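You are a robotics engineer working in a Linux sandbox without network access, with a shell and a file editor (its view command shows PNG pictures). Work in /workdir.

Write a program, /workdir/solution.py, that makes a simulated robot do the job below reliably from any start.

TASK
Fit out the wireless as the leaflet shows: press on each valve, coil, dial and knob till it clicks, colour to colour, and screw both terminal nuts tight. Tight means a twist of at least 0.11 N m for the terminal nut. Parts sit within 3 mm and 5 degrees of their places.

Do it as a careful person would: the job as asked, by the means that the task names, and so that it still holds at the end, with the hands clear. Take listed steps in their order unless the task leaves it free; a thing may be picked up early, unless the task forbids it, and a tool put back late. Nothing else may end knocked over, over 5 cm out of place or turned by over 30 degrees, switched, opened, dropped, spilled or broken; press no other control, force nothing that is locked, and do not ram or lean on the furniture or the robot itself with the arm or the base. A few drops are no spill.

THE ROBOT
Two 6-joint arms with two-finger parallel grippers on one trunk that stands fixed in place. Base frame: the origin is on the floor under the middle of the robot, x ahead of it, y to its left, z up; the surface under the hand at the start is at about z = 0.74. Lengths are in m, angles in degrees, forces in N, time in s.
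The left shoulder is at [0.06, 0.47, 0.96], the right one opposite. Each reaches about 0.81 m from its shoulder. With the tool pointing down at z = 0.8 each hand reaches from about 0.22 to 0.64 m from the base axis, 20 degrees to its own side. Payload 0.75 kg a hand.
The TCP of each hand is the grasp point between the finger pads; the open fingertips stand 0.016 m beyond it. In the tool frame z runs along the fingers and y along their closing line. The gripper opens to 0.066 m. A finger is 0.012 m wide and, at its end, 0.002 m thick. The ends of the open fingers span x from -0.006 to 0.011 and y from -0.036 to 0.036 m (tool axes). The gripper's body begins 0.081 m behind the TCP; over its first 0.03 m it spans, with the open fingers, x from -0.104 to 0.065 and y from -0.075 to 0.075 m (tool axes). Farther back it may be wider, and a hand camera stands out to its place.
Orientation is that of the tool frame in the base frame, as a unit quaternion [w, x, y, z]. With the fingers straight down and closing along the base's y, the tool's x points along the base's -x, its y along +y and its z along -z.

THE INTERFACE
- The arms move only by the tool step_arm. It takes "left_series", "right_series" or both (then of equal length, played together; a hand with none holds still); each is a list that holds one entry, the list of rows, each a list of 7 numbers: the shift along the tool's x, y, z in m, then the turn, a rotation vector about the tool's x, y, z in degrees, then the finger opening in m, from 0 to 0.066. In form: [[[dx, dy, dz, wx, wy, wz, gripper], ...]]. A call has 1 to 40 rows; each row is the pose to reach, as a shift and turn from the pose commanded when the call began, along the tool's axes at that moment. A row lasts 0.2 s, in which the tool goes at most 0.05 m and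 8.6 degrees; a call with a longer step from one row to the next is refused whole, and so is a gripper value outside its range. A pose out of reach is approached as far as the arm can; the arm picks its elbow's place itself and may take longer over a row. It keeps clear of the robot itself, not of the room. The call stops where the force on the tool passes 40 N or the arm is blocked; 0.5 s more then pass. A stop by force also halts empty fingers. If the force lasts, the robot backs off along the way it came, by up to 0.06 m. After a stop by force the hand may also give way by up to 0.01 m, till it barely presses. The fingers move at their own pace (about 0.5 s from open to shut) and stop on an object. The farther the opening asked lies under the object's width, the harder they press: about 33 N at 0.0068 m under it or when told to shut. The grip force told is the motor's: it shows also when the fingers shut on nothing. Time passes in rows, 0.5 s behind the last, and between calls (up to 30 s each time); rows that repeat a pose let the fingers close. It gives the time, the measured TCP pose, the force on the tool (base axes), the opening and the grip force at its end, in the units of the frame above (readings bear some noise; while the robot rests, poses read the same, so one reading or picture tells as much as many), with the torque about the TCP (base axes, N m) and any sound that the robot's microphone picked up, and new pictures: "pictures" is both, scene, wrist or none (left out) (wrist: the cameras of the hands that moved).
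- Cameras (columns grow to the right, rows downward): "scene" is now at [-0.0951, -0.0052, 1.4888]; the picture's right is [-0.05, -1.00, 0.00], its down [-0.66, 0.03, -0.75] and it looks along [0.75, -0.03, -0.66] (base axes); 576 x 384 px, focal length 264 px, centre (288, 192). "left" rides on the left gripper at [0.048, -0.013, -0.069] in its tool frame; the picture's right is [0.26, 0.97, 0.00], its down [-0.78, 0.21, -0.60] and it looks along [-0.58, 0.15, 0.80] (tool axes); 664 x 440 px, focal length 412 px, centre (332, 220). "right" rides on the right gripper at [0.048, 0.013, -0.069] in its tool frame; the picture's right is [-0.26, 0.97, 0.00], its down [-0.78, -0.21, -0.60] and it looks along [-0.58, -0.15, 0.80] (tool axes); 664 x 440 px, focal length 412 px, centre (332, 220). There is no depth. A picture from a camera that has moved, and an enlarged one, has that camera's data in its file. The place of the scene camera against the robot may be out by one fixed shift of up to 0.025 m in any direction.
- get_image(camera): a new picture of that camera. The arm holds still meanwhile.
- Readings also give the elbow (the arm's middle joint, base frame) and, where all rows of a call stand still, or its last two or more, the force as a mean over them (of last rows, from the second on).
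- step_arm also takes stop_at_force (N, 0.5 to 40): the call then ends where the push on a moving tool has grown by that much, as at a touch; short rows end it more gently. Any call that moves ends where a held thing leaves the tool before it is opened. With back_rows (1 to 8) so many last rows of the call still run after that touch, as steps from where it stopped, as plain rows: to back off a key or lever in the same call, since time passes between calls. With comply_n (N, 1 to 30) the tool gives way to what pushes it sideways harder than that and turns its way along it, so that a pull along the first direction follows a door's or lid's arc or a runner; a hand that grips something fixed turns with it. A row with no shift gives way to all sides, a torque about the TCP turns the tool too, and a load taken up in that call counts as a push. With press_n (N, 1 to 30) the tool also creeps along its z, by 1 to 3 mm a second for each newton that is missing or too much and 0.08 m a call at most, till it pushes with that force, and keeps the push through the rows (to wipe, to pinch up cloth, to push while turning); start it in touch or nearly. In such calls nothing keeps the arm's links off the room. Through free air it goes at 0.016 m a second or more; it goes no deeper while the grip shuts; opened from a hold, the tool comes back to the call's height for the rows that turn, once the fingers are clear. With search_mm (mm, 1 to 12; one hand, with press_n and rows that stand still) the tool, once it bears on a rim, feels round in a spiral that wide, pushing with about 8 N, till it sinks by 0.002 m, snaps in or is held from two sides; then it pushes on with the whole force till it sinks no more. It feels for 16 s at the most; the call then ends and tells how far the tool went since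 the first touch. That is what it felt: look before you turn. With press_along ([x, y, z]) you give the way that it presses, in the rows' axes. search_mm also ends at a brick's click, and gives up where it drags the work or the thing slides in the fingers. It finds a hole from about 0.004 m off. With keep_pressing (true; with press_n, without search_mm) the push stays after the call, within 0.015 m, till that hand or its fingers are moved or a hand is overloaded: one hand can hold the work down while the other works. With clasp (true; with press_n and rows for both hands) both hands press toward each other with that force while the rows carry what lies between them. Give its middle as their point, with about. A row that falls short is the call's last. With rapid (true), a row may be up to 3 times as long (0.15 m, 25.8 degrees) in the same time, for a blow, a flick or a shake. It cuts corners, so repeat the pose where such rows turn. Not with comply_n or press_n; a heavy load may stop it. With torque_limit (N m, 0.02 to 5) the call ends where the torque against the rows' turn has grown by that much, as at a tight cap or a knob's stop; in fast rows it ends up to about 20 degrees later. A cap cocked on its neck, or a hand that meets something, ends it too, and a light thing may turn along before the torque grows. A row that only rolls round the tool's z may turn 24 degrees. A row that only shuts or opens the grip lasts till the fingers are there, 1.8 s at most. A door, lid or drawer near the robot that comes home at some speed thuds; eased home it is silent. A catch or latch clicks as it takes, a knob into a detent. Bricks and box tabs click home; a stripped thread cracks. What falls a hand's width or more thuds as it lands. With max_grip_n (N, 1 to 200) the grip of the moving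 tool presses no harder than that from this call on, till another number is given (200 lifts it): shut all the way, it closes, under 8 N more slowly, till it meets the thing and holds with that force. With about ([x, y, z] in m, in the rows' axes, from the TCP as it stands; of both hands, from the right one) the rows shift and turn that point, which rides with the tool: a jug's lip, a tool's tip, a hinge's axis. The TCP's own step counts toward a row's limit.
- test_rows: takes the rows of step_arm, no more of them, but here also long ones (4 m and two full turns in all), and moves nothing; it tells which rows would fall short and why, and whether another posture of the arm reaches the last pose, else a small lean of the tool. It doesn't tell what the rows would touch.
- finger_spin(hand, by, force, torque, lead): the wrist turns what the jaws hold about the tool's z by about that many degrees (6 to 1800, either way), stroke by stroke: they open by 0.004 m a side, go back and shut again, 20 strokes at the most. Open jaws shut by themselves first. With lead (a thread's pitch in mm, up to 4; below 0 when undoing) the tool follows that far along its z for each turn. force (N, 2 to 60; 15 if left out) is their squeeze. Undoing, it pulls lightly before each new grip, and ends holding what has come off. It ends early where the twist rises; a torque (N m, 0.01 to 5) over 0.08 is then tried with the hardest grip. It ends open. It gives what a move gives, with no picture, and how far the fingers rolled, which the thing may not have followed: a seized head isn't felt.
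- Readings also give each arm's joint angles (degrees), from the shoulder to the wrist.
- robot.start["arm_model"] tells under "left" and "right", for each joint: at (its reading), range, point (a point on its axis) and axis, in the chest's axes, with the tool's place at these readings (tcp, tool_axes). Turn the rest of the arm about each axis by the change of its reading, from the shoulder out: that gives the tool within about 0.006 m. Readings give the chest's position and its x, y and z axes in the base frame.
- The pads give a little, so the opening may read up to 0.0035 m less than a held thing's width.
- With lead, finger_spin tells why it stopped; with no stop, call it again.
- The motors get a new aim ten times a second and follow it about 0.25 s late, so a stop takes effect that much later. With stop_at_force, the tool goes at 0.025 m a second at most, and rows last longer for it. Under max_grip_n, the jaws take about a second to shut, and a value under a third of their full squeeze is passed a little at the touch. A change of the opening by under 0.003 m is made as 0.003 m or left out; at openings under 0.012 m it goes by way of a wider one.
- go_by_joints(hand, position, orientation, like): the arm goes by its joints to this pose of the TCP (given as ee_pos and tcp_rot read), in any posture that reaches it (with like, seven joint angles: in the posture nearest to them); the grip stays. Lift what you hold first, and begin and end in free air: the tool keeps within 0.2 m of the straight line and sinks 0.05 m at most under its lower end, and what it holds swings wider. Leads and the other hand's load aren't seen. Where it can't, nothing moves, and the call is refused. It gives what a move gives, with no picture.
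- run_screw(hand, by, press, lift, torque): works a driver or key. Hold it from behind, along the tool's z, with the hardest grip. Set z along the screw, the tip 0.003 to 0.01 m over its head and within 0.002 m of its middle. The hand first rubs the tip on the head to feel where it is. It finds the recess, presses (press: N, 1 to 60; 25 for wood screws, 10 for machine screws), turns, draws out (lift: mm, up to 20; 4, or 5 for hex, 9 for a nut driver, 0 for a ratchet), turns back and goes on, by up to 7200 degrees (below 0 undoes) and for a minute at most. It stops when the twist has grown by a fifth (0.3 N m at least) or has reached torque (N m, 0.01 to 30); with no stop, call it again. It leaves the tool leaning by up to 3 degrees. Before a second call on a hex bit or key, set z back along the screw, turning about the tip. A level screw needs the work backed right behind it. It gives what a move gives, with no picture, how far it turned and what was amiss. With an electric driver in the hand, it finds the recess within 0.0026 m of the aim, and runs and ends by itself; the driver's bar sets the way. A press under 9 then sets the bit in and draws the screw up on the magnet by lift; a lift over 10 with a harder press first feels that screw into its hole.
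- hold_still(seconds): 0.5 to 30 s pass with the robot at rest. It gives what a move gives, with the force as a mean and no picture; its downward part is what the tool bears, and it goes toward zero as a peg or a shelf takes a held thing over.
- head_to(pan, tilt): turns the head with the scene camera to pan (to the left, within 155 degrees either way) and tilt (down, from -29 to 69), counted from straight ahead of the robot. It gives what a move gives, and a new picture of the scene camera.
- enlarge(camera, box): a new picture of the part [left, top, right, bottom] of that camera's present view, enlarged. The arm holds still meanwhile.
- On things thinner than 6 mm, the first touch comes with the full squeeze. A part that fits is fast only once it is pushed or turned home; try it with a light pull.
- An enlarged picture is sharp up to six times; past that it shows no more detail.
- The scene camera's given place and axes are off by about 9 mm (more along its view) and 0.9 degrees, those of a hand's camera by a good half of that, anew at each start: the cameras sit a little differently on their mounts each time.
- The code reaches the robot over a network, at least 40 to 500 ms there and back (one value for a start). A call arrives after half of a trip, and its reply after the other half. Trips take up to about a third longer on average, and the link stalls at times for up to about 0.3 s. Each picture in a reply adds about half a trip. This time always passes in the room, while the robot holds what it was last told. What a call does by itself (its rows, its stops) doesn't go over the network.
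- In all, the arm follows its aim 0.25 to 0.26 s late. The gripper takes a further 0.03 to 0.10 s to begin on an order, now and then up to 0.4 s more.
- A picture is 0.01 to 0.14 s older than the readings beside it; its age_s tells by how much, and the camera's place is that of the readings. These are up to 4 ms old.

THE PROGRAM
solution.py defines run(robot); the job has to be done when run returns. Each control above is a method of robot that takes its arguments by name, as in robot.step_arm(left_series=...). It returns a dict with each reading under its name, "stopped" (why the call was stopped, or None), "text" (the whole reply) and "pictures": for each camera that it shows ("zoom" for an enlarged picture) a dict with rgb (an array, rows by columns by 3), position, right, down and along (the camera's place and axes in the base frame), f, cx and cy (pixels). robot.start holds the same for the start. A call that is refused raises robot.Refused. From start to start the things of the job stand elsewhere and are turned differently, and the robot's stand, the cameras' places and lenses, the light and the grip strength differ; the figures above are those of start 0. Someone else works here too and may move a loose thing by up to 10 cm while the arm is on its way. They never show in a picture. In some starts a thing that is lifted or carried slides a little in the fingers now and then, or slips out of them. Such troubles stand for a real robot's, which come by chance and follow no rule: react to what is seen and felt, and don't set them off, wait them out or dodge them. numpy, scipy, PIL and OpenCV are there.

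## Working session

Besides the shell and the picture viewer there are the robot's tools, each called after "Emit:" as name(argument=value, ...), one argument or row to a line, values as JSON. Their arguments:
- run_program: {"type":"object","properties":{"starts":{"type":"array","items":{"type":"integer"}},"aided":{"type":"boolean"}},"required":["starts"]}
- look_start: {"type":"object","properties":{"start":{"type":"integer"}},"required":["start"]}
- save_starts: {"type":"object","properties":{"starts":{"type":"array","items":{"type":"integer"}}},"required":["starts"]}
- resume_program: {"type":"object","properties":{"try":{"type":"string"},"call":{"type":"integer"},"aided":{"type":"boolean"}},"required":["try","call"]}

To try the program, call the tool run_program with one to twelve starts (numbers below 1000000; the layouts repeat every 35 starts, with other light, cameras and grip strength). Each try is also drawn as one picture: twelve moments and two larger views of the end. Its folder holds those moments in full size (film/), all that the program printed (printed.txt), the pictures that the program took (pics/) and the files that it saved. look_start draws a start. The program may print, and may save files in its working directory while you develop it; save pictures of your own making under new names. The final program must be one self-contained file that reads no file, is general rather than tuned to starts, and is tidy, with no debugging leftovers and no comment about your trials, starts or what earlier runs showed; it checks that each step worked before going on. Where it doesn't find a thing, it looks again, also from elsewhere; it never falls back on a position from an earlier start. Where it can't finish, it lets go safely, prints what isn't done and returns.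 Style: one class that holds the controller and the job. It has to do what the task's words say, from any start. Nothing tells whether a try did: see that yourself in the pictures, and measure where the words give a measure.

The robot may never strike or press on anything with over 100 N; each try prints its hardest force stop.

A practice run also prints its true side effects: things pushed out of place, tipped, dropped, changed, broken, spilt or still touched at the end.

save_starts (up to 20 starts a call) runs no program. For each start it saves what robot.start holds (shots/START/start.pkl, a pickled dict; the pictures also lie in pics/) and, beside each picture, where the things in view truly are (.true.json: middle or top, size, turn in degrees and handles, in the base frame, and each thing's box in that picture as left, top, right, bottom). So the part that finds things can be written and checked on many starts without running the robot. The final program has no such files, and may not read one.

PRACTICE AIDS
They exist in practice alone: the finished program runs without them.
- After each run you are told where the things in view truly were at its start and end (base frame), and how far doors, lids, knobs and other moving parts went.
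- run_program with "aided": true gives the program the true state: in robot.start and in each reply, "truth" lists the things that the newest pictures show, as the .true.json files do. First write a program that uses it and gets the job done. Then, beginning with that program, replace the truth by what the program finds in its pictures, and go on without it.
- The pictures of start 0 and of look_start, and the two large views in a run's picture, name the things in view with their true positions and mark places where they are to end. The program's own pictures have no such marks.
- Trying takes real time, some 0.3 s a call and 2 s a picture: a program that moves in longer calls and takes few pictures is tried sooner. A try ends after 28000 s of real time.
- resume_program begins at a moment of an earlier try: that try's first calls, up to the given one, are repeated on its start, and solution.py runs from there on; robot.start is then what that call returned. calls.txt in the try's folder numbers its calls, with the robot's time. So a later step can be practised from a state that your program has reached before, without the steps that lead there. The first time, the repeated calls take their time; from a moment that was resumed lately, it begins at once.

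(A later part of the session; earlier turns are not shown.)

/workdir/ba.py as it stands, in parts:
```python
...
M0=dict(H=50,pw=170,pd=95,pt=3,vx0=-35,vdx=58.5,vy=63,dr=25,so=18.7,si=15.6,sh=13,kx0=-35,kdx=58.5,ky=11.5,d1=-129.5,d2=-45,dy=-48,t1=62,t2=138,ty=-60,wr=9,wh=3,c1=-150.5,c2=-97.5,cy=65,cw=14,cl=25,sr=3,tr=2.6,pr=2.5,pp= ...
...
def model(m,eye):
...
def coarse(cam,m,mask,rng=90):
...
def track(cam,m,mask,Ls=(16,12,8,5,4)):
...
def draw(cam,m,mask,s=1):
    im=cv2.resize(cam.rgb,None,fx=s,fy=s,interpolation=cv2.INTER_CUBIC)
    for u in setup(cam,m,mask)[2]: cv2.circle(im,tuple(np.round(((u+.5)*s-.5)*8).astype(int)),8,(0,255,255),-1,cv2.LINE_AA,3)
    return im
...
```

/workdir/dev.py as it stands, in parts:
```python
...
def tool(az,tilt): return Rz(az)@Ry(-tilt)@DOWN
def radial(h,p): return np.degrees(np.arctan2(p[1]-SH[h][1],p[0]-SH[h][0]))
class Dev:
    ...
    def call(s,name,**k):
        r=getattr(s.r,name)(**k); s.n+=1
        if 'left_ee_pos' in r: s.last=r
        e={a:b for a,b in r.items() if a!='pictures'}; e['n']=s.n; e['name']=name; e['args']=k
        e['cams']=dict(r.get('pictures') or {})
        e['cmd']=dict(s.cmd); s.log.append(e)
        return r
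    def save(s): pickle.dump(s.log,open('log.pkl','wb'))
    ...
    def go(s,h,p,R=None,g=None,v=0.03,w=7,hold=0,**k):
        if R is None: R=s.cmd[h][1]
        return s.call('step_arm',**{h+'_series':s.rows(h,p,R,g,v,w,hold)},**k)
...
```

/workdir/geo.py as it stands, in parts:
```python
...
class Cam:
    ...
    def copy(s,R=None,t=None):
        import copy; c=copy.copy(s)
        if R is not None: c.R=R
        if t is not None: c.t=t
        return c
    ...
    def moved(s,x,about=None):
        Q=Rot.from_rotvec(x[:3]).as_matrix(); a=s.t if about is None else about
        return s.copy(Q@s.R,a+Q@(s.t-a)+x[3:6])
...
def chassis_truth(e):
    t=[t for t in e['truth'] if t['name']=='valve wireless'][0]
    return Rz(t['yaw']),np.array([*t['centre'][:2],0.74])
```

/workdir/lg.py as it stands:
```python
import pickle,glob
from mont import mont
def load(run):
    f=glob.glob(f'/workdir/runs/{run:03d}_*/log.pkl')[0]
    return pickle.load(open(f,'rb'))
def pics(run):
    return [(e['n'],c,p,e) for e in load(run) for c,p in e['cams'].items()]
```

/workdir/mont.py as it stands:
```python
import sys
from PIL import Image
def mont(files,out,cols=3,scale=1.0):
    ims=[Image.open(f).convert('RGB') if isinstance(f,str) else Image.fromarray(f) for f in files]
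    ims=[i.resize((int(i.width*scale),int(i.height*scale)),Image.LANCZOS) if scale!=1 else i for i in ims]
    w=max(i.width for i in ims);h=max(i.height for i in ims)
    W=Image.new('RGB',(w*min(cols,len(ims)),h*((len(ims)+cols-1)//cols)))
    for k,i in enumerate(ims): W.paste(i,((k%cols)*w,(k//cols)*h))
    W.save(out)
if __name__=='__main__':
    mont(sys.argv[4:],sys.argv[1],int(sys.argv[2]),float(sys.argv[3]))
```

```bash
cd /workdir; cat > ba2.py <<'E'
from ba import *
V=pickle.load(open('V.pkl','rb')); m=dict(M0)
free=[k for k in m if k not in('H','pw','pr','pp','py','tz')]
free=[k for k in free if k not in ('bd',)]+['H']
cams=[v[3] for v in V]
for it in range(7):
    A=np.zeros((len(free),)*2); b=np.zeros(len(free)); res={}
    for j,v in enumerate(V):
        cams[j],(i,u,n,w,G,rr)=track(cams[j],m,v[4],(8,5,4) if it<4 else (4,))
        cam=cams[j]; P=model(m,cam.t)[0][i]; uv=cam.px(P); r=((u-uv)*n).sum(1)
        w=w/(1+(r/1.0)**2)
        J=np.stack([((cam.moved(e*1e-5).px(P)-uv)*n).sum(1)/1e-5 for e in np.eye(6)],1)
        K=np.stack([((cam.px(model({**m,k:m[k]+0.01},cam.t)[0][i])-uv)*n).sum(1)/0.01 for k in free],1)
        H=np.linalg.inv(J.T@(J*w[:,None])); KJ=K.T@(J*w[:,None])
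        A+=K.T@(K*w[:,None])-KJ@H@KJ.T; b+=K.T@(w*r)-KJ@H@(J.T@(w*r))
        for g,x,ww in zip(G,r,w): res.setdefault(g,[]).append((x,ww))
    x=np.linalg.solve(A+np.eye(len(free))*0.5,b)
    for k,dx in zip(free,x): m[k]+=dx
    print(it,np.abs(x).max())
print({k:round(float(v),2) for k,v in m.items()})
print({str(g):(len(x),round(float(np.mean(np.array(x)[:,1])),2),round(float(np.median(np.abs(np.array(x)[:,0]))),2)) for g,x in res.items()})
pickle.dump((m,cams),open('M.pkl','wb'))
mont([draw(c,m,v[4],1.3) for c,v in zip(cams,V) if v[0] in (7,12,28,29)],'v/a.png',2,1)
E
time python3 ba2.py
```

```text
0 1.4214699682577452
1 0.9965162524792806
2 0.5422540448917409
3 0.6735023060126559
4 0.2821366914654364
5 0.0796243394449811
6 0.07074194409961186
{'H': 52.59, 'pw': 170.0, 'pd': 93.68, 'pt': 3.25, 'vx0': -35.43, 'vdx': 58.76, 'vy': 63.01, 'dr': 25.0, 'so': 18.22, 'si': 15.46, 'sh': 11.05, 'kx0': -35.24, 'kdx': 58.71, 'ky': 10.41, 'd1': -129.63, 'd2': -45.39, 'dy': -48.53, 't1': 60.83, 't2': 136.92, 'ty': -59.99, 'wr': 8.18, 'wh': 4.31, 'c1': -149.88, 'c2': -97.22, 'cy': 63.14, 'cw': 13.88, 'cl': 24.5, 'sr': 2.83, 'tr': 2.6, 'pr': 2.5, 'pp': 9.5, 'py': 65.0, 'bw': 180.65, 'bd': 105.0, 'tz': 20.0}
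{'disc': (1787, 0.8, 0.14), 'si': (1889, 0.8, 0.18), 'so': (792, 0.37, 0.14), 'spk': (360, 0.59, 0.44), 'spd': (177, 0.63, 0.32), 'wtop': (128, 0.63, 0.34), 'wbot': (188, 0.25, 1.5), 'rect': (801, 0.81, 0.13), 'panel': (1087, 0.55, 0.18), 'foot': (299, 0.64, 0.31)}
real	0m13.624s
user	0m13.456s
sys	0m0.344s
```

View /workdir/v/a.png

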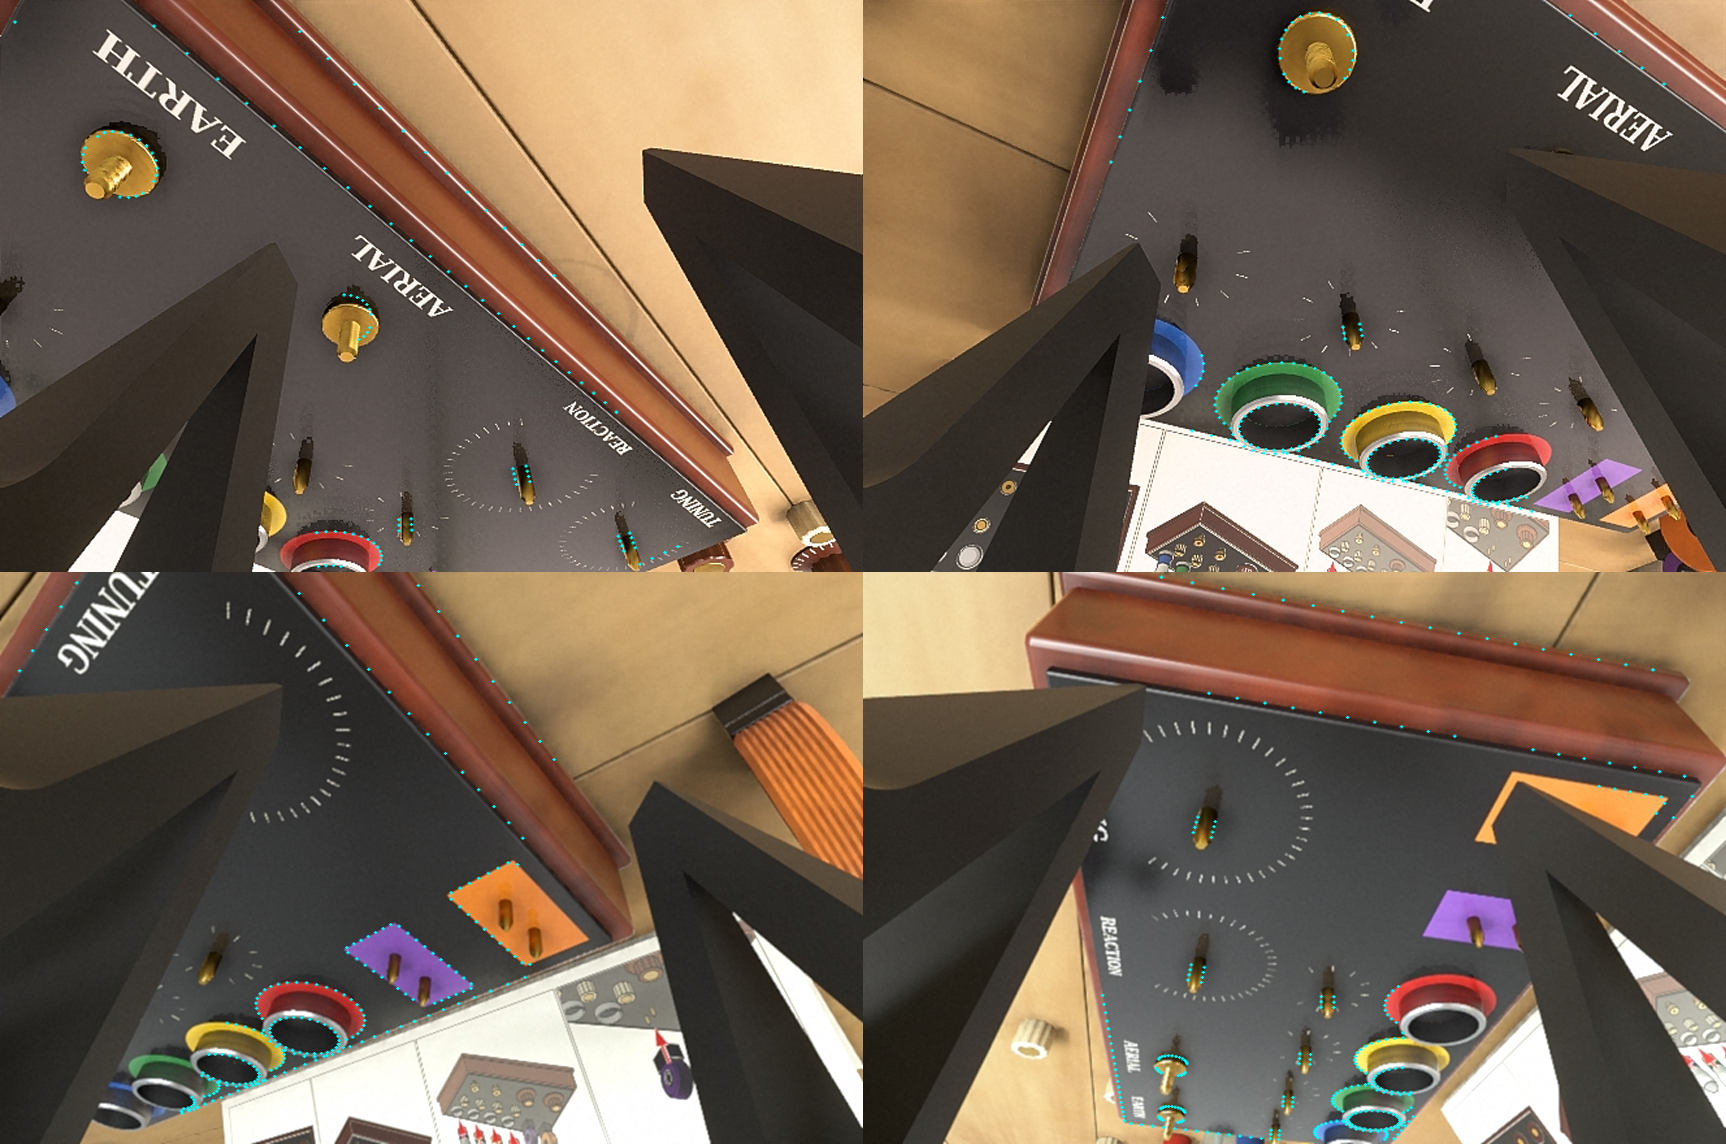

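```bash
cd /workdir
cat > kin.py <<'E'
import numpy as np
from scipy.spatial.transform import Rotation as Rot
SH={'left':np.array([0.06,0.47,0.96]),'right':np.array([0.06,-0.47,0.96])}
def rot(ax,a):
    c,s=np.cos(a),np.sin(a); i,j=(ax+1)%3,(ax+2)%3; R=np.eye(3); R[i,i]=R[j,j]=c; R[j,i]=s; R[i,j]=-s; return R
T0=np.diag([-1,1,-1.])@np.diag([-1,1,-1.])
def fk(h,q,full=False):
    "q rad: azimuth, shoulder, elbow, forearm roll, wrist pitch, roll (own sign convention, both hands alike)"
    R=rot(2,q[0]); p=SH[h].copy(); A=[R[:,2]];O=[p]
    R=R@rot(1,q[1]); A.append(R[:,1]);O.append(p); p=p+R@[0.06,0,0.3]
    R=R@rot(1,q[2]); A.append(R[:,1]);O.append(p); p=p+R@[0,0,0.3]
    R=R@rot(2,q[3]); A.append(R[:,2]);O.append(p)
    R=R@rot(1,q[4]); A.append(R[:,1]);O.append(p)
    R=R@rot(2,q[5]); A.append(R[:,2]);O.append(p); p=p+R@[0,0,0.1997]
    if full: return p,R,np.array(A),np.array(O)
    return p,R
def ik(h,p,R):
    w=p-0.1997*R[:,2]-SH[h]; az=np.arctan2(w[1],w[0]); r=np.hypot(*w[:2]); d=np.hypot(r,w[2]); a=np.hypot(.06,.3); b=.3; o=np.arctan2(.06,.3)
    bend=np.arccos(np.clip((d*d-a*a-b*b)/(2*a*b),-1,1))
    up=np.arctan2(r,w[2])-np.arctan2(b*np.sin(bend),a+b*np.cos(bend))
    q1=up-o; q2=bend+o
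    M=(rot(2,az)@rot(1,q1+q2)).T@R
    return np.array([az,q1,q2,np.arctan2(M[1,2],M[0,2]),np.arccos(np.clip(M[2,2],-1,1)),np.arctan2(M[2,1],-M[2,0])])
def qread(h,e):
    q=np.radians(e[h+'_joint angles'])[[0,1,3,4,5,6]]
    return q*([1,1,1,1,1,1] if h=='right' else [-1,1,1,-1,1,-1])
E
cat > k1.py <<'E'
from ba import *; from kin import *; from dev import q2R
from scipy.optimize import least_squares
np.set_printoptions(precision=2,suppress=True,linewidth=200)
m=dict(H=52,pw=168,pd=93,pt=3,vx0=-35,vdx=58,vy=62,dr=24.7,so=18,si=15.25,sh=11,kx0=-35,kdx=58,ky=10,d1=-128,d2=-45,dy=-48,t1=60,t2=135,ty=-60,wr=8.1,wh=4.2,c1=-148,c2=-96,cy=62,cw=13.7,cl=24.2,sr=2.8,tr=2.6,pr=2.5,pp=9.5,py=62,bw=178.5,bd=103.5,tz=20)
V=pickle.load(open('V.pkl','rb')); _,cams=pickle.load(open('M.pkl','rb')); L={e['n']:e for e in load(7)}
D={'left':[],'right':[]}
for v,c in zip(V,cams):
    h=v[1]
    if h=='zoom': continue
    c=c.copy(t=c.t*0.987); c,o=track(c,m,v[4],(8,5,4,4)); e=L[v[0]]; Rc,tc=chassis_truth(e)
    p,R=np.array(e[h+'_ee_pos']),q2R(e[h+'_tcp_rot']); q=qread(h,e); qi=ik(h,p,R)
    if v[0] in(6,10,22,26): print(np.degrees(q),np.degrees(qi-q),(fk(h,q)[0]-p)*1000)
    c0=Cam(e['cams'][h]); 
    D[h].append(dict(n=v[0],q=qi,qc=ik(h,*e['cmd'][h]),mt=R.T@(c0.t-p),mR=R.T@c0.R,t=Rc@c.t+tc,R=Rc@c.R,tc=tc,p=p,Rt=R))
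pickle.dump(D,open('D.pkl','wb'))
for h in D:
    mt=np.mean([d['mt'] for d in D[h]],0); mR=Rot.from_matrix([d['mR'] for d in D[h]]).mean().as_matrix(); print(h,mt*1000,mR.round(4).tolist())
    def res(x):
        out=[]
        for d in D[h]:
            p,R=fk(h,d['q']+x[:6]); t=p+R@(mt+x[6:9]); Rm=R@mR@Rot.from_rotvec(x[9:12]).as_matrix()
            Y=rot(2,x[12]); out.append(np.r_[(Y@(d['t']-d['tc'])+d['tc']-t)*1000,Rot.from_matrix(Y@d['R']@Rm.T).as_rotvec(degrees=True)*4])
        return np.array(out)
    s=least_squares(lambda x:np.r_[res(x).ravel(),x[6:9]/.004,x[9:12]/.01,x[12]/.004],np.zeros(13),loss='soft_l1'); x=s.x
    print(np.degrees(x[:6]),x[6:9]*1000,np.degrees(x[9:]))
    for d,r in zip(D[h],res(x)): print(d['n'],np.degrees(d['q']).round(),r[:3],r[3:]/4,np.degrees(d['q']-d['qc']))
E
python3 k1.py
```

```text
[48.  46.1 48.6 -2.3 81.2 30.9] [-0.05 -0.11  0.18  0.08 -0.09  0.05] [-0.01  0.37 -0.12]
[ 35.2  52.9  44.   10.2  65.9 -30.6] [-0.04 -0.14  0.21  0.04 -0.02  0.11] [ 0.19  0.58 -0.34]
[-48.   46.6  47.6   2.5  81.9 -30.7] [ 0.05 -0.07  0.08 -0.02 -0.02 -0.03] [-0.16 -0.4  -0.29]
[-35.2  52.7  44.1  -9.8  65.8  30.3] [-0.05 -0.21  0.28 -0.02 -0.19 -0.1 ] [ 0.42  0.33 -0.78]
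left [ 48.   -12.52 -69.43] [[0.2554, -0.776, -0.5767], [0.9668, 0.2051, 0.1522], [0.0002, -0.5964, 0.8027]]
[ 1.2  -0.73  1.57 -3.35 -1.22  0.89] [-4.42 -5.29  2.68] [-0.34  0.16  0.22  0.18]
21 [-43.  39.  51.  -0.  89.  -0.] [-2.17  0.08 -3.13] [-0.   -0.74 -0.06] [-0.   -0.41  0.47 -0.04  0.05 -0.17]
22 [-48.  47.  48.   2.  82. -31.] [-0.16  1.44 -1.29] [-0.2  -0.09 -0.14] [ 0.06 -0.04 -0.3  -0.12  0.71  0.47]
23 [-40.  46.  58.   0.  77.  29.] [-0.16 -0.21 -3.71] [-0.3  -0.59 -0.11] [-0.1   1.1  -0.65  0.17  0.25 -0.63]
24 [-39.  48.  55.  -0.  67.   0.] [-0.41 -0.12 -1.76] [ 0.12 -0.48 -0.05] [-0.1  -0.16 -0.05 -0.19  0.66  0.31]
25 [-38.  50.  49.  -0.  61.   0.] [0.21 0.53 1.18] [-0.07  0.67  0.08] [-0.06 -0.15  0.03 -0.15  0.34  0.08]
26 [-35.  52.  44. -10.  66.  30.] [-0.74  0.18  0.36] [ 0.07 -0.03  0.  ] [-0.18 -0.26  0.21  0.3   0.02 -0.46]
27 [-41.  53.  43.  10.  67. -30.] [-0.72 -0.7   0.82] [0.13 0.21 0.25] [ 0.07  0.42 -1.08 -0.37  1.09  0.42]
28 [-31.  52.  45.  -2.  78.  21.] [-0.32 -0.26 -0.16] [ 0.04 -0.09  0.14] [-0.01  0.12  0.18 -0.02  0.07 -0.21]
29 [-30.  55.  39.  -5.  84.  62.] [0.09 0.02 0.49] [ 0.12  0.06 -0.12] [-0.12  0.13 -0.6  -0.17  0.56 -0.08]
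30 [-22.  48.  53. -15.  67.  49.] [-0.08  0.29  0.65] [ 0.03 -0.01  0.03] [ 0.16  1.71 -0.41 -0.33  0.14  0.25]
31 [-38.  50.  57.  -0.  33.  -0.] [-0.74  0.03 -0.  ] [-0.11  0.08  0.08] [-0.17 -0.16 -0.03 -0.24  1.03 -0.1 ]
32 [-57.  48.  55.   8.  71. -50.] [0.26 0.25 0.53] [-0.1   0.27  0.03] [-0.32 -0.2   0.08  0.59  0.27  0.1 ]
33 [-62.  43.  73.  31.  51. -69.] [ 2.69  0.4  -1.71] [ 0.07 -0.18 -0.07] [ 0.04  1.68 -1.01 -0.16  0.8   0.32]
34 [-53.  20.  86.   9.  62. -37.] [0.98 0.03 0.39] [-0.12  0.08 -0.08] [-0.1   1.11 -0.42 -0.06 -0.17  0.1 ]
35 [-29.  21.  89.  -0.  71.  20.] [ 3.01 -0.54  1.21] [-0.05  0.26  0.02] [ 0.21 -0.5   0.56 -0.23 -0.2  -0.21]
right [ 47.81  13.25 -69.08] [[-0.2562, -0.7757, -0.5767], [0.9666, -0.2059, -0.1525], [-0.0005, -0.5966, 0.8026]]
[-0.65 -0.1   0.13  1.88 -0.42  3.32] [ 5.74 -3.29  3.57] [-0.3   0.02  0.09 -0.07]
5 [43. 39. 51.  0. 90.  0.] [-0.91 -0.69 -2.25] [-0.01 -0.58  0.09] [-0.16 -0.33  0.48  0.13  0.17  0.01]
6 [48. 46. 49. -2. 81. 31.] [ 0.83 -1.14 -0.15] [-0.01 -0.01 -0.01] [-0.07 -0.57  0.8   0.38 -0.06 -0.25]
7 [ 40.  46.  58.   0.  77. -30.] [2.11 1.14 5.26] [ 0.52  1.95 -0.4 ] [ 0.03  0.69 -0.54  0.16  0.3   0.  ]
8 [39. 49. 54.  0. 68.  0.] [-0.15 -1.14 -1.84] [ 0.21 -0.36  0.25] [ 0.13  0.36 -0.74  0.39  1.12  0.02]
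9 [38. 51. 48.  0. 62.  0.] [-0.43 -0.12  0.38] [-0.11  0.27 -0.19] [ 0.07  0.3  -0.63  0.29  0.98  0.03]
10 [ 35.  53.  44.  10.  66. -30.] [-0.69  0.33 -0.2 ] [-0.01 -0.07  0.02] [0.09 0.   0.04 0.12 0.3  0.17]
11 [ 41.  53.  44. -10.  66.  30.] [-1.02  1.65  0.21] [-0.59  0.   -0.66] [-0.    0.28 -0.55  0.25  0.63 -0.25]
12 [ 31.  53.  44.   2.  79. -21.] [-0.5   0.11 -0.96] [-0.11 -0.08  0.05] [-0.06  0.52 -0.65  0.15  0.61  0.23]
13 [ 30.  55.  39.   5.  84. -61.] [-1.03  0.94 -0.49] [-0.03 -0.12  0.09] [ 0.15  0.07 -0.27  0.16  0.27  0.58]
14 [ 22.  47.  53.  15.  67. -49.] [-0.31 -0.41 -0.31] [-0.13  0.1   0.17] [-0.09  1.56  0.    0.28  0.11 -0.29]
15 [38. 51. 57.  0. 33. -0.] [-1.02 -1.03 -0.53] [ 0.16 -0.08  0.22] [ 0.17 -0.04 -0.17  0.27  0.84 -0.19]
16 [57. 48. 55. -8. 71. 49.] [-0.2  -0.46  2.19] [0.13 0.24 0.05] [ 0.06 -0.09 -0.01 -0.12  0.25 -0.36]
17 [ 62.  42.  73. -31.  51.  70.] [2.23 1.09 1.55] [ 0.29  0.01 -0.36] [ 0.01  1.66 -0.64  0.28  0.7  -0.23]
18 [53. 21. 86. -9. 62. 37.] [ 1.16 -0.14  2.47] [ 0.05  0.23 -0.09] [ 0.14  1.15 -0.41 -0.05  0.04  0.09]
19 [ 29.  21.  89.   0.  70. -20.] [ 0.7  -0.84 -1.97] [-0.01 -0.2   0.32] [-0.13 -0.46  0.64  0.46 -0.45  0.11]
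```

```bash
cd /workdir; cat > k2.py <<'E'
from lg import *; from kin import *; from dev import q2R
import numpy as np
np.set_printoptions(precision=2,suppress=True,linewidth=200)
import pickle
am=pickle.load(open('shots/0/start.pkl','rb'))['arm_model']
for s in range(4):
  am=pickle.load(open(f'shots/{s}/start.pkl','rb'))['arm_model']
  for h in am:
    P=np.array(am[h]['point']); t=np.array(am[h]['tcp']); print(np.linalg.norm(P[3]-P[1]).round(4),np.linalg.norm(P[5]-P[3]).round(4),np.linalg.norm(t-P[5]).round(4),np.degrees(np.arccos((P[3]-P[1])[2]/np.linalg.norm(P[3]-P[1])))-am[h]['at'][1],end=' | ')
print()
for run,h in ((5,'right'),(7,'right'),(7,'left')):
    X=[];T=[];Q=[]
    for e in load(run):
        if h+'_ee_pos' not in e or e['n']<3 or (run==7 and e['n']>36): continue
        q=qread(h,e); qc=ik(h,*e['cmd'][h]); qi=ik(h,np.array(e[h+'_ee_pos']),q2R(e[h+'_tcp_rot']))
        p,R,A,O=fk(h,q,True); J=np.c_[np.cross(A,p-O),A].T
        T.append(J.T@np.r_[e[h+'_ft_force'],e[h+'_wrist_torque']]); X.append(np.degrees(qi-qc)); Q.append(np.degrees(qi-q))
    X=np.array(X);T=np.array(T); print(run,h,'ik-read',np.mean(Q,0),np.std(Q,0))
    for j in range(6):
        a,b=np.polyfit(X[:,j],T[:,j],1); print(j,'K Nm/deg %.3f  zero at %.2f resid %.3f  x range %.2f %.2f tau range %.2f %.2f'%(a,-b/a,np.std(T[:,j]-a*X[:,j]-b),X[:,j].min(),X[:,j].max(),T[:,j].min(),T[:,j].max()))
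E
python3 k2.py
```

```text
0.3059 0.3 0.1997 11.22366730077161 | 0.3059 0.3 0.1997 11.230664421848083 | 0.3058 0.3 0.1997 11.231539287401697 | 0.3059 0.3 0.1998 11.231146076437804 | 0.3058 0.3001 0.1997 11.227828312744258 | 0.3059 0.3 0.1997 11.228739432590178 | 0.3059 0.3 0.1997 11.22569717296866 | 0.3058 0.3 0.1997 11.233285168604855 | 
5 right ik-read [-0.   -0.09  0.14 -0.01 -0.09  0.06] [0.03 0.04 0.07 0.08 0.08 0.09]
0 K Nm/deg 0.539  zero at -0.14 resid 0.300  x range -0.29 0.18 tau range -0.60 0.84
1 K Nm/deg 0.315  zero at -0.80 resid 1.242  x range -0.55 2.29 tau range -2.61 3.47
2 K Nm/deg 4.382  zero at -0.19 resid 2.421  x range -1.29 0.81 tau range -4.90 4.80
3 K Nm/deg 0.033  zero at 0.30 resid 0.073  x range 0.09 0.80 tau range -0.16 0.15
4 K Nm/deg -0.053  zero at 2.17 resid 1.931  x range -0.29 0.91 tau range -3.24 2.95
5 K Nm/deg -0.021  zero at -0.31 resid 0.048  x range -0.63 0.40 tau range -0.09 0.08
7 right ik-read [-0.01 -0.11  0.13 -0.01 -0.07  0.04] [0.04 0.04 0.07 0.08 0.07 0.09]
0 K Nm/deg 0.053  zero at -0.55 resid 0.533  x range -0.42 0.17 tau range -1.85 1.29
1 K Nm/deg -0.883  zero at 1.10 resid 0.969  x range -0.57 1.66 tau range -1.05 3.78
2 K Nm/deg 1.616  zero at -0.26 resid 3.196  x range -0.74 0.80 tau range -5.51 6.00
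3 K Nm/deg 0.084  zero at 0.87 resid 0.120  x range -0.12 0.64 tau range -0.20 0.26
4 K Nm/deg 3.015  zero at 0.20 resid 2.384  x range -0.45 1.12 tau range -4.71 4.65
5 K Nm/deg 0.041  zero at -0.16 resid 0.036  x range -0.68 0.58 tau range -0.08 0.09
7 left ik-read [ 0.02 -0.1   0.14 -0.01 -0.06 -0.08] [0.03 0.05 0.08 0.06 0.06 0.05]
0 K Nm/deg 0.441  zero at 0.23 resid 0.471  x range -0.32 0.28 tau range -1.19 1.40
1 K Nm/deg -0.487  zero at 1.63 resid 0.772  x range -0.50 1.71 tau range -0.74 2.72
2 K Nm/deg 0.977  zero at -0.36 resid 3.027  x range -1.08 0.56 tau range -5.62 5.53
3 K Nm/deg 0.070  zero at -0.46 resid 0.125  x range -0.38 0.59 tau range -0.28 0.26
4 K Nm/deg 3.565  zero at 0.13 resid 2.166  x range -0.63 1.09 tau range -4.93 4.43
5 K Nm/deg -0.033  zero at 0.05 resid 0.033  x range -0.63 0.51 tau range -0.06 0.08
```

```bash
cd /workdir; sed -i 's/\[0.06,0,0.3\]/[0.05955,0,0.3]/; s/np.hypot(.06,.3)/np.hypot(.05955,.3)/; s/np.arctan2(.06,.3)/np.arctan2(.05955,.3)/; s/0\.1997/0.19974/g' kin.py; cat > k3.py <<'E'
from lg import *; from kin import *; from dev import q2R
import numpy as np
np.set_printoptions(precision=2,suppress=True,linewidth=200)
h='right'
for e in load(5):
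    if e['n'] in (2,6,8,13,14,15,16,17,20,22,24,27,30,33,40,44,48,50,51,52,54,55,56):
        qc=ik(h,*e['cmd'][h]); q=ik(h,np.array(e[h+'_ee_pos']),q2R(e[h+'_tcp_rot']))
        p,R,A,O=fk(h,q,True); Jv=np.cross(A,p-O); F=np.array(e[h+'_ft_force']); T=np.array(e[h+'_wrist_torque'])
        print(e['n'],np.degrees(q-qc),Jv@F,A@T,(np.cross(A,O[3]-O)@F)[:3])
E
python3 k3.py
```

```text
2 [-0.03 -0.38  0.24  0.26  0.92  0.19] [ 0.17  0.87  3.93  0.03  2.56 -0.  ] [ 0.04  0.25  0.25 -0.08  0.25 -0.07] [ 0.14 -1.69  1.37]
6 [-0.06 -0.17 -0.04  0.45  0.57  0.03] [-0.03  0.23  2.44 -0.01  1.68  0.  ] [ 0.03  0.2   0.2  -0.08  0.2  -0.06] [-0.03 -1.46  0.76]
8 [ 0.06 -0.17  0.03  0.42  0.48  0.01] [ 0.83  1.69  4.52  0.17  2.76 -0.  ] [ 0.02 -0.19 -0.19 -0.12 -0.19 -0.08] [ 0.68 -1.07  1.76]
13 [ 0.13 -0.29  0.31  0.47  0.18  0.06] [-0.19  1.54  4.97 -0.06  3.16  0.  ] [ 0.03 -0.31 -0.31 -0.1  -0.31 -0.08] [-0.19 -1.61  1.81]
14 [ 0.1  -0.07 -0.09  0.29  0.39  0.24] [-0.15 -0.08  1.53 -0.04  1.13  0.  ] [ 0.04 -0.08 -0.08 -0.09 -0.08 -0.07] [-0.14 -1.21  0.39]
15 [ 0.04  0.11 -0.39  0.34  0.51  0.16] [-0.01 -1.09 -0.84  0.   -0.29  0.  ] [ 0.    0.12  0.12 -0.06  0.12 -0.03] [-0.01 -0.79 -0.55]
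16 [-0.03  0.26 -0.64  0.38  0.61  0.06] [-0.03 -2.2  -3.21  0.   -1.69  0.  ] [-0.05  0.34  0.34 -0.    0.34  0.04] [-0.02 -0.52 -1.53]
17 [-0.11  0.49 -0.67  0.52  0.55 -0.18] [-0.26 -2.11 -3.87 -0.04 -2.19  0.  ] [0.   0.33 0.33 0.07 0.33 0.04] [-0.2   0.08 -1.68]
20 [-0.27  0.94 -0.56  0.6   0.46 -0.13] [ 0.   -1.12 -4.09  0.01 -2.61  0.  ] [-0.03  0.35  0.35  0.09  0.35  0.07] [ 0.02  1.49 -1.48]
22 [-0.19  0.7  -0.1   0.54  0.24 -0.02] [0.03 0.95 0.73 0.   0.25 0.  ] [ 0.   -0.12 -0.12  0.11 -0.12  0.05] [0.02 0.71 0.48]
24 [-0.25  0.43  0.28  0.59  0.12 -0.1 ] [-0.11  2.43  3.56 -0.03  1.85  0.  ] [-0.04 -0.33 -0.33  0.07 -0.33  0.06] [-0.1   0.58  1.71]
27 [-0.21  0.13  0.29  0.41  0.09  0.04] [-0.47  2.44  4.76 -0.1   2.73 -0.  ] [-0.03 -0.36 -0.36  0.09 -0.36  0.07] [-0.39 -0.29  2.03]
30 [ 0.04  0.5  -0.41  0.32  0.42  0.08] [ 0.46  0.38  0.28  0.1   0.09 -0.  ] [ 0.03 -0.08 -0.08 -0.12 -0.08 -0.08] [0.39 0.29 0.19]
33 [ 0.11  0.78 -0.52  0.15  0.51  0.4 ] [ 0.18 -1.28 -3.55  0.04 -2.18  0.  ] [-0.01  0.34  0.34 -0.    0.34  0.01] [ 0.15  0.9  -1.37]
40 [ 0.1   1.18  0.17  0.29 -0.1   0.08] [-0.3   2.56 -0.03 -0.07 -0.77 -0.  ] [ 0.01 -0.36 -0.36  0.04 -0.36  0.01] [-0.25  3.33  0.74]
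44 [0.1  0.94 0.02 0.23 0.19 0.11] [ 0.41  0.44 -2.21  0.09 -1.72  0.  ] [-0.03  0.23  0.23 -0.07  0.23 -0.01] [ 0.35  2.15 -0.5 ]
48 [ 0.07  0.63 -0.29  0.28  0.42  0.02] [-0.4  -0.6  -2.06 -0.09 -1.3  -0.  ] [ 0.02  0.32  0.32  0.    0.32 -0.01] [-0.33  0.7  -0.76]
50 [ 0.07 -0.5  -0.22  0.33  0.36 -0.  ] [ 0.49 -2.92 -2.57  0.1  -1.01 -0.  ] [-0.02  0.31  0.31 -0.    0.31  0.01] [ 0.41 -1.91 -1.57]
51 [-0.15 -0.46  0.81  0.59 -0.29 -0.47] [-0.01  1.8   5.08 -0.01  3.29  0.  ] [ 0.03 -0.35 -0.35 -0.1  -0.35 -0.07] [-0.03 -1.49  1.78]
52 [-0.04 -0.19  0.33  0.79  0.31 -0.63] [-0.27 -0.37  3.14 -0.05  2.36  0.  ] [ 0.06  0.31  0.31 -0.08  0.31 -0.09] [-0.24 -2.73  0.79]
54 [ 0.03  0.19 -0.78  0.29  0.36 -0.06] [ 0.07  1.9   3.66  0.02  2.72 -0.  ] [-0.01 -0.26 -0.26 -0.03 -0.26  0.01] [ 0.05 -0.82  0.94]
55 [ 0.04  2.3  -1.29  0.15  0.91  0.1 ] [ 0.27  3.76  1.98  0.1  -0.11  0.  ] [-0.02 -0.29 -0.29 -0.03 -0.29  0.02] [0.27 3.87 2.1 ]
56 [ 0.04  1.37 -0.79  0.09  0.67 -0.06] [-0.36 -0.89 -5.24 -0.11 -3.57 -0.  ] [-0.05  0.33  0.33  0.11  0.33  0.08] [-0.31  2.69 -1.66]
```

```bash
cd /workdir
cat > solution.py <<'E'
import sys,os; sys.path.insert(0,'/workdir')
from dev import *
from kin import fk,ik
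def run(robot):
    d=Dev(robot); h='right'
    for P,t in (([0.45,-0.2,0.9],20),([0.66,0.0,0.9],58)):
        P=np.array(P); d.go(h,P,tool(radial(h,P),t),hold=2)
        q0=ik(h,*d.cmd[h])
        for amp,n in ((np.array([1,2,2,2,2,2.]),5),):
            for k in list(range(1,n+1))+list(range(n-1,-n-1,-1))+list(range(-n+1,n+1)):
                d.go(h,*fk(h,q0+np.radians(amp*[1,1,-1,1,1,1])*k/n))
        for k in range(3): d.call('hold_still',seconds=2)
    d.save()
E
```

```text
(no output)
```

Emit:
run_program(
  starts=[10,3],
)

```text
start 10: the program ran to its end; ended at 68 s after 58 calls; force stops 0; side effects: none; picture: runs/008_start10/film.png
truly, at the start (base frame, m): valve wireless middle [0.593, -0.027, 0.776], turned -86.0 degrees; red valve middle [0.554, -0.4, 0.784], turned -103.0 degrees; yellow valve middle [0.675, -0.288, 0.784], turned -107.0 degrees; green valve middle [0.585, -0.273, 0.784], turned -67.0 degrees; blue valve middle [0.623, -0.354, 0.784], turned -113.0 degrees; orange coil middle [0.654, 0.221, 0.777], turned -83.0 degrees; purple coil middle [0.721, 0.328, 0.77], turned -85.0 degrees; large brown dial middle [0.535, 0.239, 0.752], turned -75.0 degrees; large brown dial middle [0.47, 0.341, 0.752], turned -116.0 degrees; small cream knob middle [0.434, -0.194, 0.749], turned -104.0 degrees; small cream knob middle [0.499, -0.263, 0.749], turned -80.0 degrees; small cream knob middle [0.484, -0.439, 0.749], turned -89.0 degrees; small cream knob middle [0.465, 0.26, 0.749], turned -56.0 degrees; terminal nut middle [0.386, 0.185, 0.748], turned -65.0 degrees; terminal nut middle [0.568, 0.385, 0.748], turned -101.0 degrees
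truly, at the end (base frame, m): valve wireless middle [0.593, -0.027, 0.776], turned -86.0 degrees; yellow valve middle [0.675, -0.288, 0.784], turned -107.0 degrees; green valve middle [0.585, -0.273, 0.784], turned -67.0 degrees; blue valve middle [0.623, -0.354, 0.784], turned -113.0 degrees; orange coil middle [0.654, 0.221, 0.777], turned -83.0 degrees; purple coil middle [0.721, 0.328, 0.77], turned -85.0 degrees; large brown dial middle [0.535, 0.239, 0.752], turned -75.0 degrees; large brown dial middle [0.47, 0.341, 0.752], turned -116.0 degrees; small cream knob middle [0.434, -0.194, 0.749], turned -104.0 degrees; small cream knob middle [0.499, -0.263, 0.749], turned -80.0 degrees; small cream knob middle [0.484, -0.439, 0.749], turned -89.0 degrees; small cream knob middle [0.465, 0.26, 0.749], turned -56.0 degrees; terminal nut middle [0.386, 0.185, 0.748], turned -65.0 degrees; terminal nut middle [0.568, 0.385, 0.748], turned -101.0 degrees; leaflet middle [0.848, -0.006, 0.873], turned -86.0 degrees

start 3: the program ran to its end; ended at 70 s after 58 calls; force stops 0; side effects: none; picture: runs/008_start3/film.png
truly, at the start (base frame, m): valve wireless middle [0.582, -0.006, 0.776], turned -87.0 degrees; red valve middle [0.589, -0.353, 0.784], turned -89.0 degrees; yellow valve middle [0.652, -0.296, 0.784], turned -105.0 degrees; green valve middle [0.553, -0.288, 0.784], turned -66.0 degrees; blue valve middle [0.571, -0.415, 0.784], turned -91.0 degrees; orange coil middle [0.657, 0.227, 0.777], turned -64.0 degrees; purple coil middle [0.623, 0.325, 0.77], turned -113.0 degrees; large brown dial middle [0.56, 0.243, 0.752], turned -108.0 degrees; large brown dial middle [0.51, 0.371, 0.752], turned -120.0 degrees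; small cream knob middle [0.364, -0.176, 0.749], turned -108.0 degrees; small cream knob middle [0.494, -0.292, 0.749], turned -112.0 degrees; small cream knob middle [0.417, -0.398, 0.749], turned -72.0 degrees; small cream knob middle [0.328, 0.106, 0.749], turned -87.0 degrees; terminal nut middle [0.399, 0.217, 0.748], turned -87.0 degrees; terminal nut middle [0.36, 0.265, 0.748], turned -101.0 degrees
truly, at the end (base frame, m): valve wireless middle [0.582, -0.006, 0.776], turned -87.0 degrees; red valve middle [0.589, -0.353, 0.784], turned -89.0 degrees; yellow valve middle [0.652, -0.296, 0.784], turned -105.0 degrees; green valve middle [0.553, -0.288, 0.784], turned -66.0 degrees; orange coil middle [0.657, 0.227, 0.777], turned -64.0 degrees; purple coil middle [0.623, 0.325, 0.77], turned -113.0 degrees; large brown dial middle [0.56, 0.243, 0.752], turned -108.0 degrees; large brown dial middle [0.51, 0.371, 0.752], turned -120.0 degrees; small cream knob middle [0.364, -0.176, 0.749], turned -108.0 degrees; small cream knob middle [0.494, -0.292, 0.749], turned -112.0 degrees; small cream knob middle [0.417, -0.398, 0.749], turned -72.0 degrees; small cream knob middle [0.328, 0.106, 0.749], turned -87.0 degrees; terminal nut middle [0.399, 0.217, 0.748], turned -87.0 degrees; terminal nut middle [0.36, 0.265, 0.748], turned -101.0 degrees; leaflet middle [0.841, -0.117, 0.873], turned -85.0 degrees
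```

```bash
cd /workdir; python3 -c "import matplotlib; print(matplotlib.__version__)"; cat > lg.py <<'E'
import pickle,glob,cv2,numpy as np
from mont import mont
def load(run,start='*'):
    f=glob.glob(f'/workdir/runs/{run:03d}_start{start}/log.pkl')[0]
    return pickle.load(open(f,'rb'))
def pics(run,start='*'):
    return [(e['n'],c,p,e) for e in load(run,start) for c,p in e['cams'].items()]
def plot(series,title='',W=270,H=200):
    im=np.full((H,W,3),255,np.uint8); X=np.concatenate([s[0] for s in series]); Y=np.concatenate([s[1] for s in series])
    x0,x1,y0,y1=X.min(),X.max(),Y.min(),Y.max()
    for (x,y),c in zip(series,[(200,0,0),(0,0,220),(0,150,0),(0,0,0),(200,0,200),(0,160,160)]*5):
        p=np.c_[8+(np.array(x)-x0)/(x1-x0+1e-9)*(W-16),H-18-(np.array(y)-y0)/(y1-y0+1e-9)*(H-40)].astype(np.int32)
        cv2.polylines(im,[p],False,c,1,cv2.LINE_AA)
        for u in p: cv2.circle(im,tuple(int(a) for a in u),2,c,-1)
    cv2.putText(im,f'{title} y {y0:.2f}..{y1:.2f}',(2,12),0,.42,(0,0,0),1,cv2.LINE_AA); cv2.putText(im,f'x {x0:.2f}..{x1:.2f}',(2,H-3),0,.42,(0,0,0),1,cv2.LINE_AA)
    cv2.rectangle(im,(0,0),(W-1,H-1),(150,150,150)); return im
E
cat > k4.py <<'E'
from lg import *; from kin import *; from dev import q2R
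h='right'; ims=[]
for seg in (slice(0,29),slice(29,58)):
    S=[[] for j in range(12)]
    for st in (10,3):
        E=load(8,st)[seg]; X=[];Q=[];T=[]
        for e in E:
            qc=ik(h,*e['cmd'][h]); q=qread(h,e); p,R,A,O=fk(h,q,True)
            T.append(np.cross(A,O[3]-O)@e[h+'_ft_force']+A@e[h+'_wrist_torque']); X.append(np.degrees(qc)); Q.append(np.degrees(q))
        X,Q,T=map(np.array,(X,Q,T))
        for j in range(6): S[j].append((X[:,j]-X[0,j],Q[:,j]-X[:,j])); S[6+j].append((Q[:,j]-X[:,j],T[:,j]))
    ims+=[plot(s,f'j{j%6} '+('err vs cmd' if j<6 else 'tau vs err')) for j,s in enumerate(S)]
mont(ims,'v/a.png',6)
E
python3 k4.py
```

```text
Traceback (most recent call last):
  File "<string>", line 1, in <module>
    import matplotlib; print(matplotlib.__version__)
    ^^^^^^^^^^^^^^^^^
ModuleNotFoundError: No module named 'matplotlib'
```

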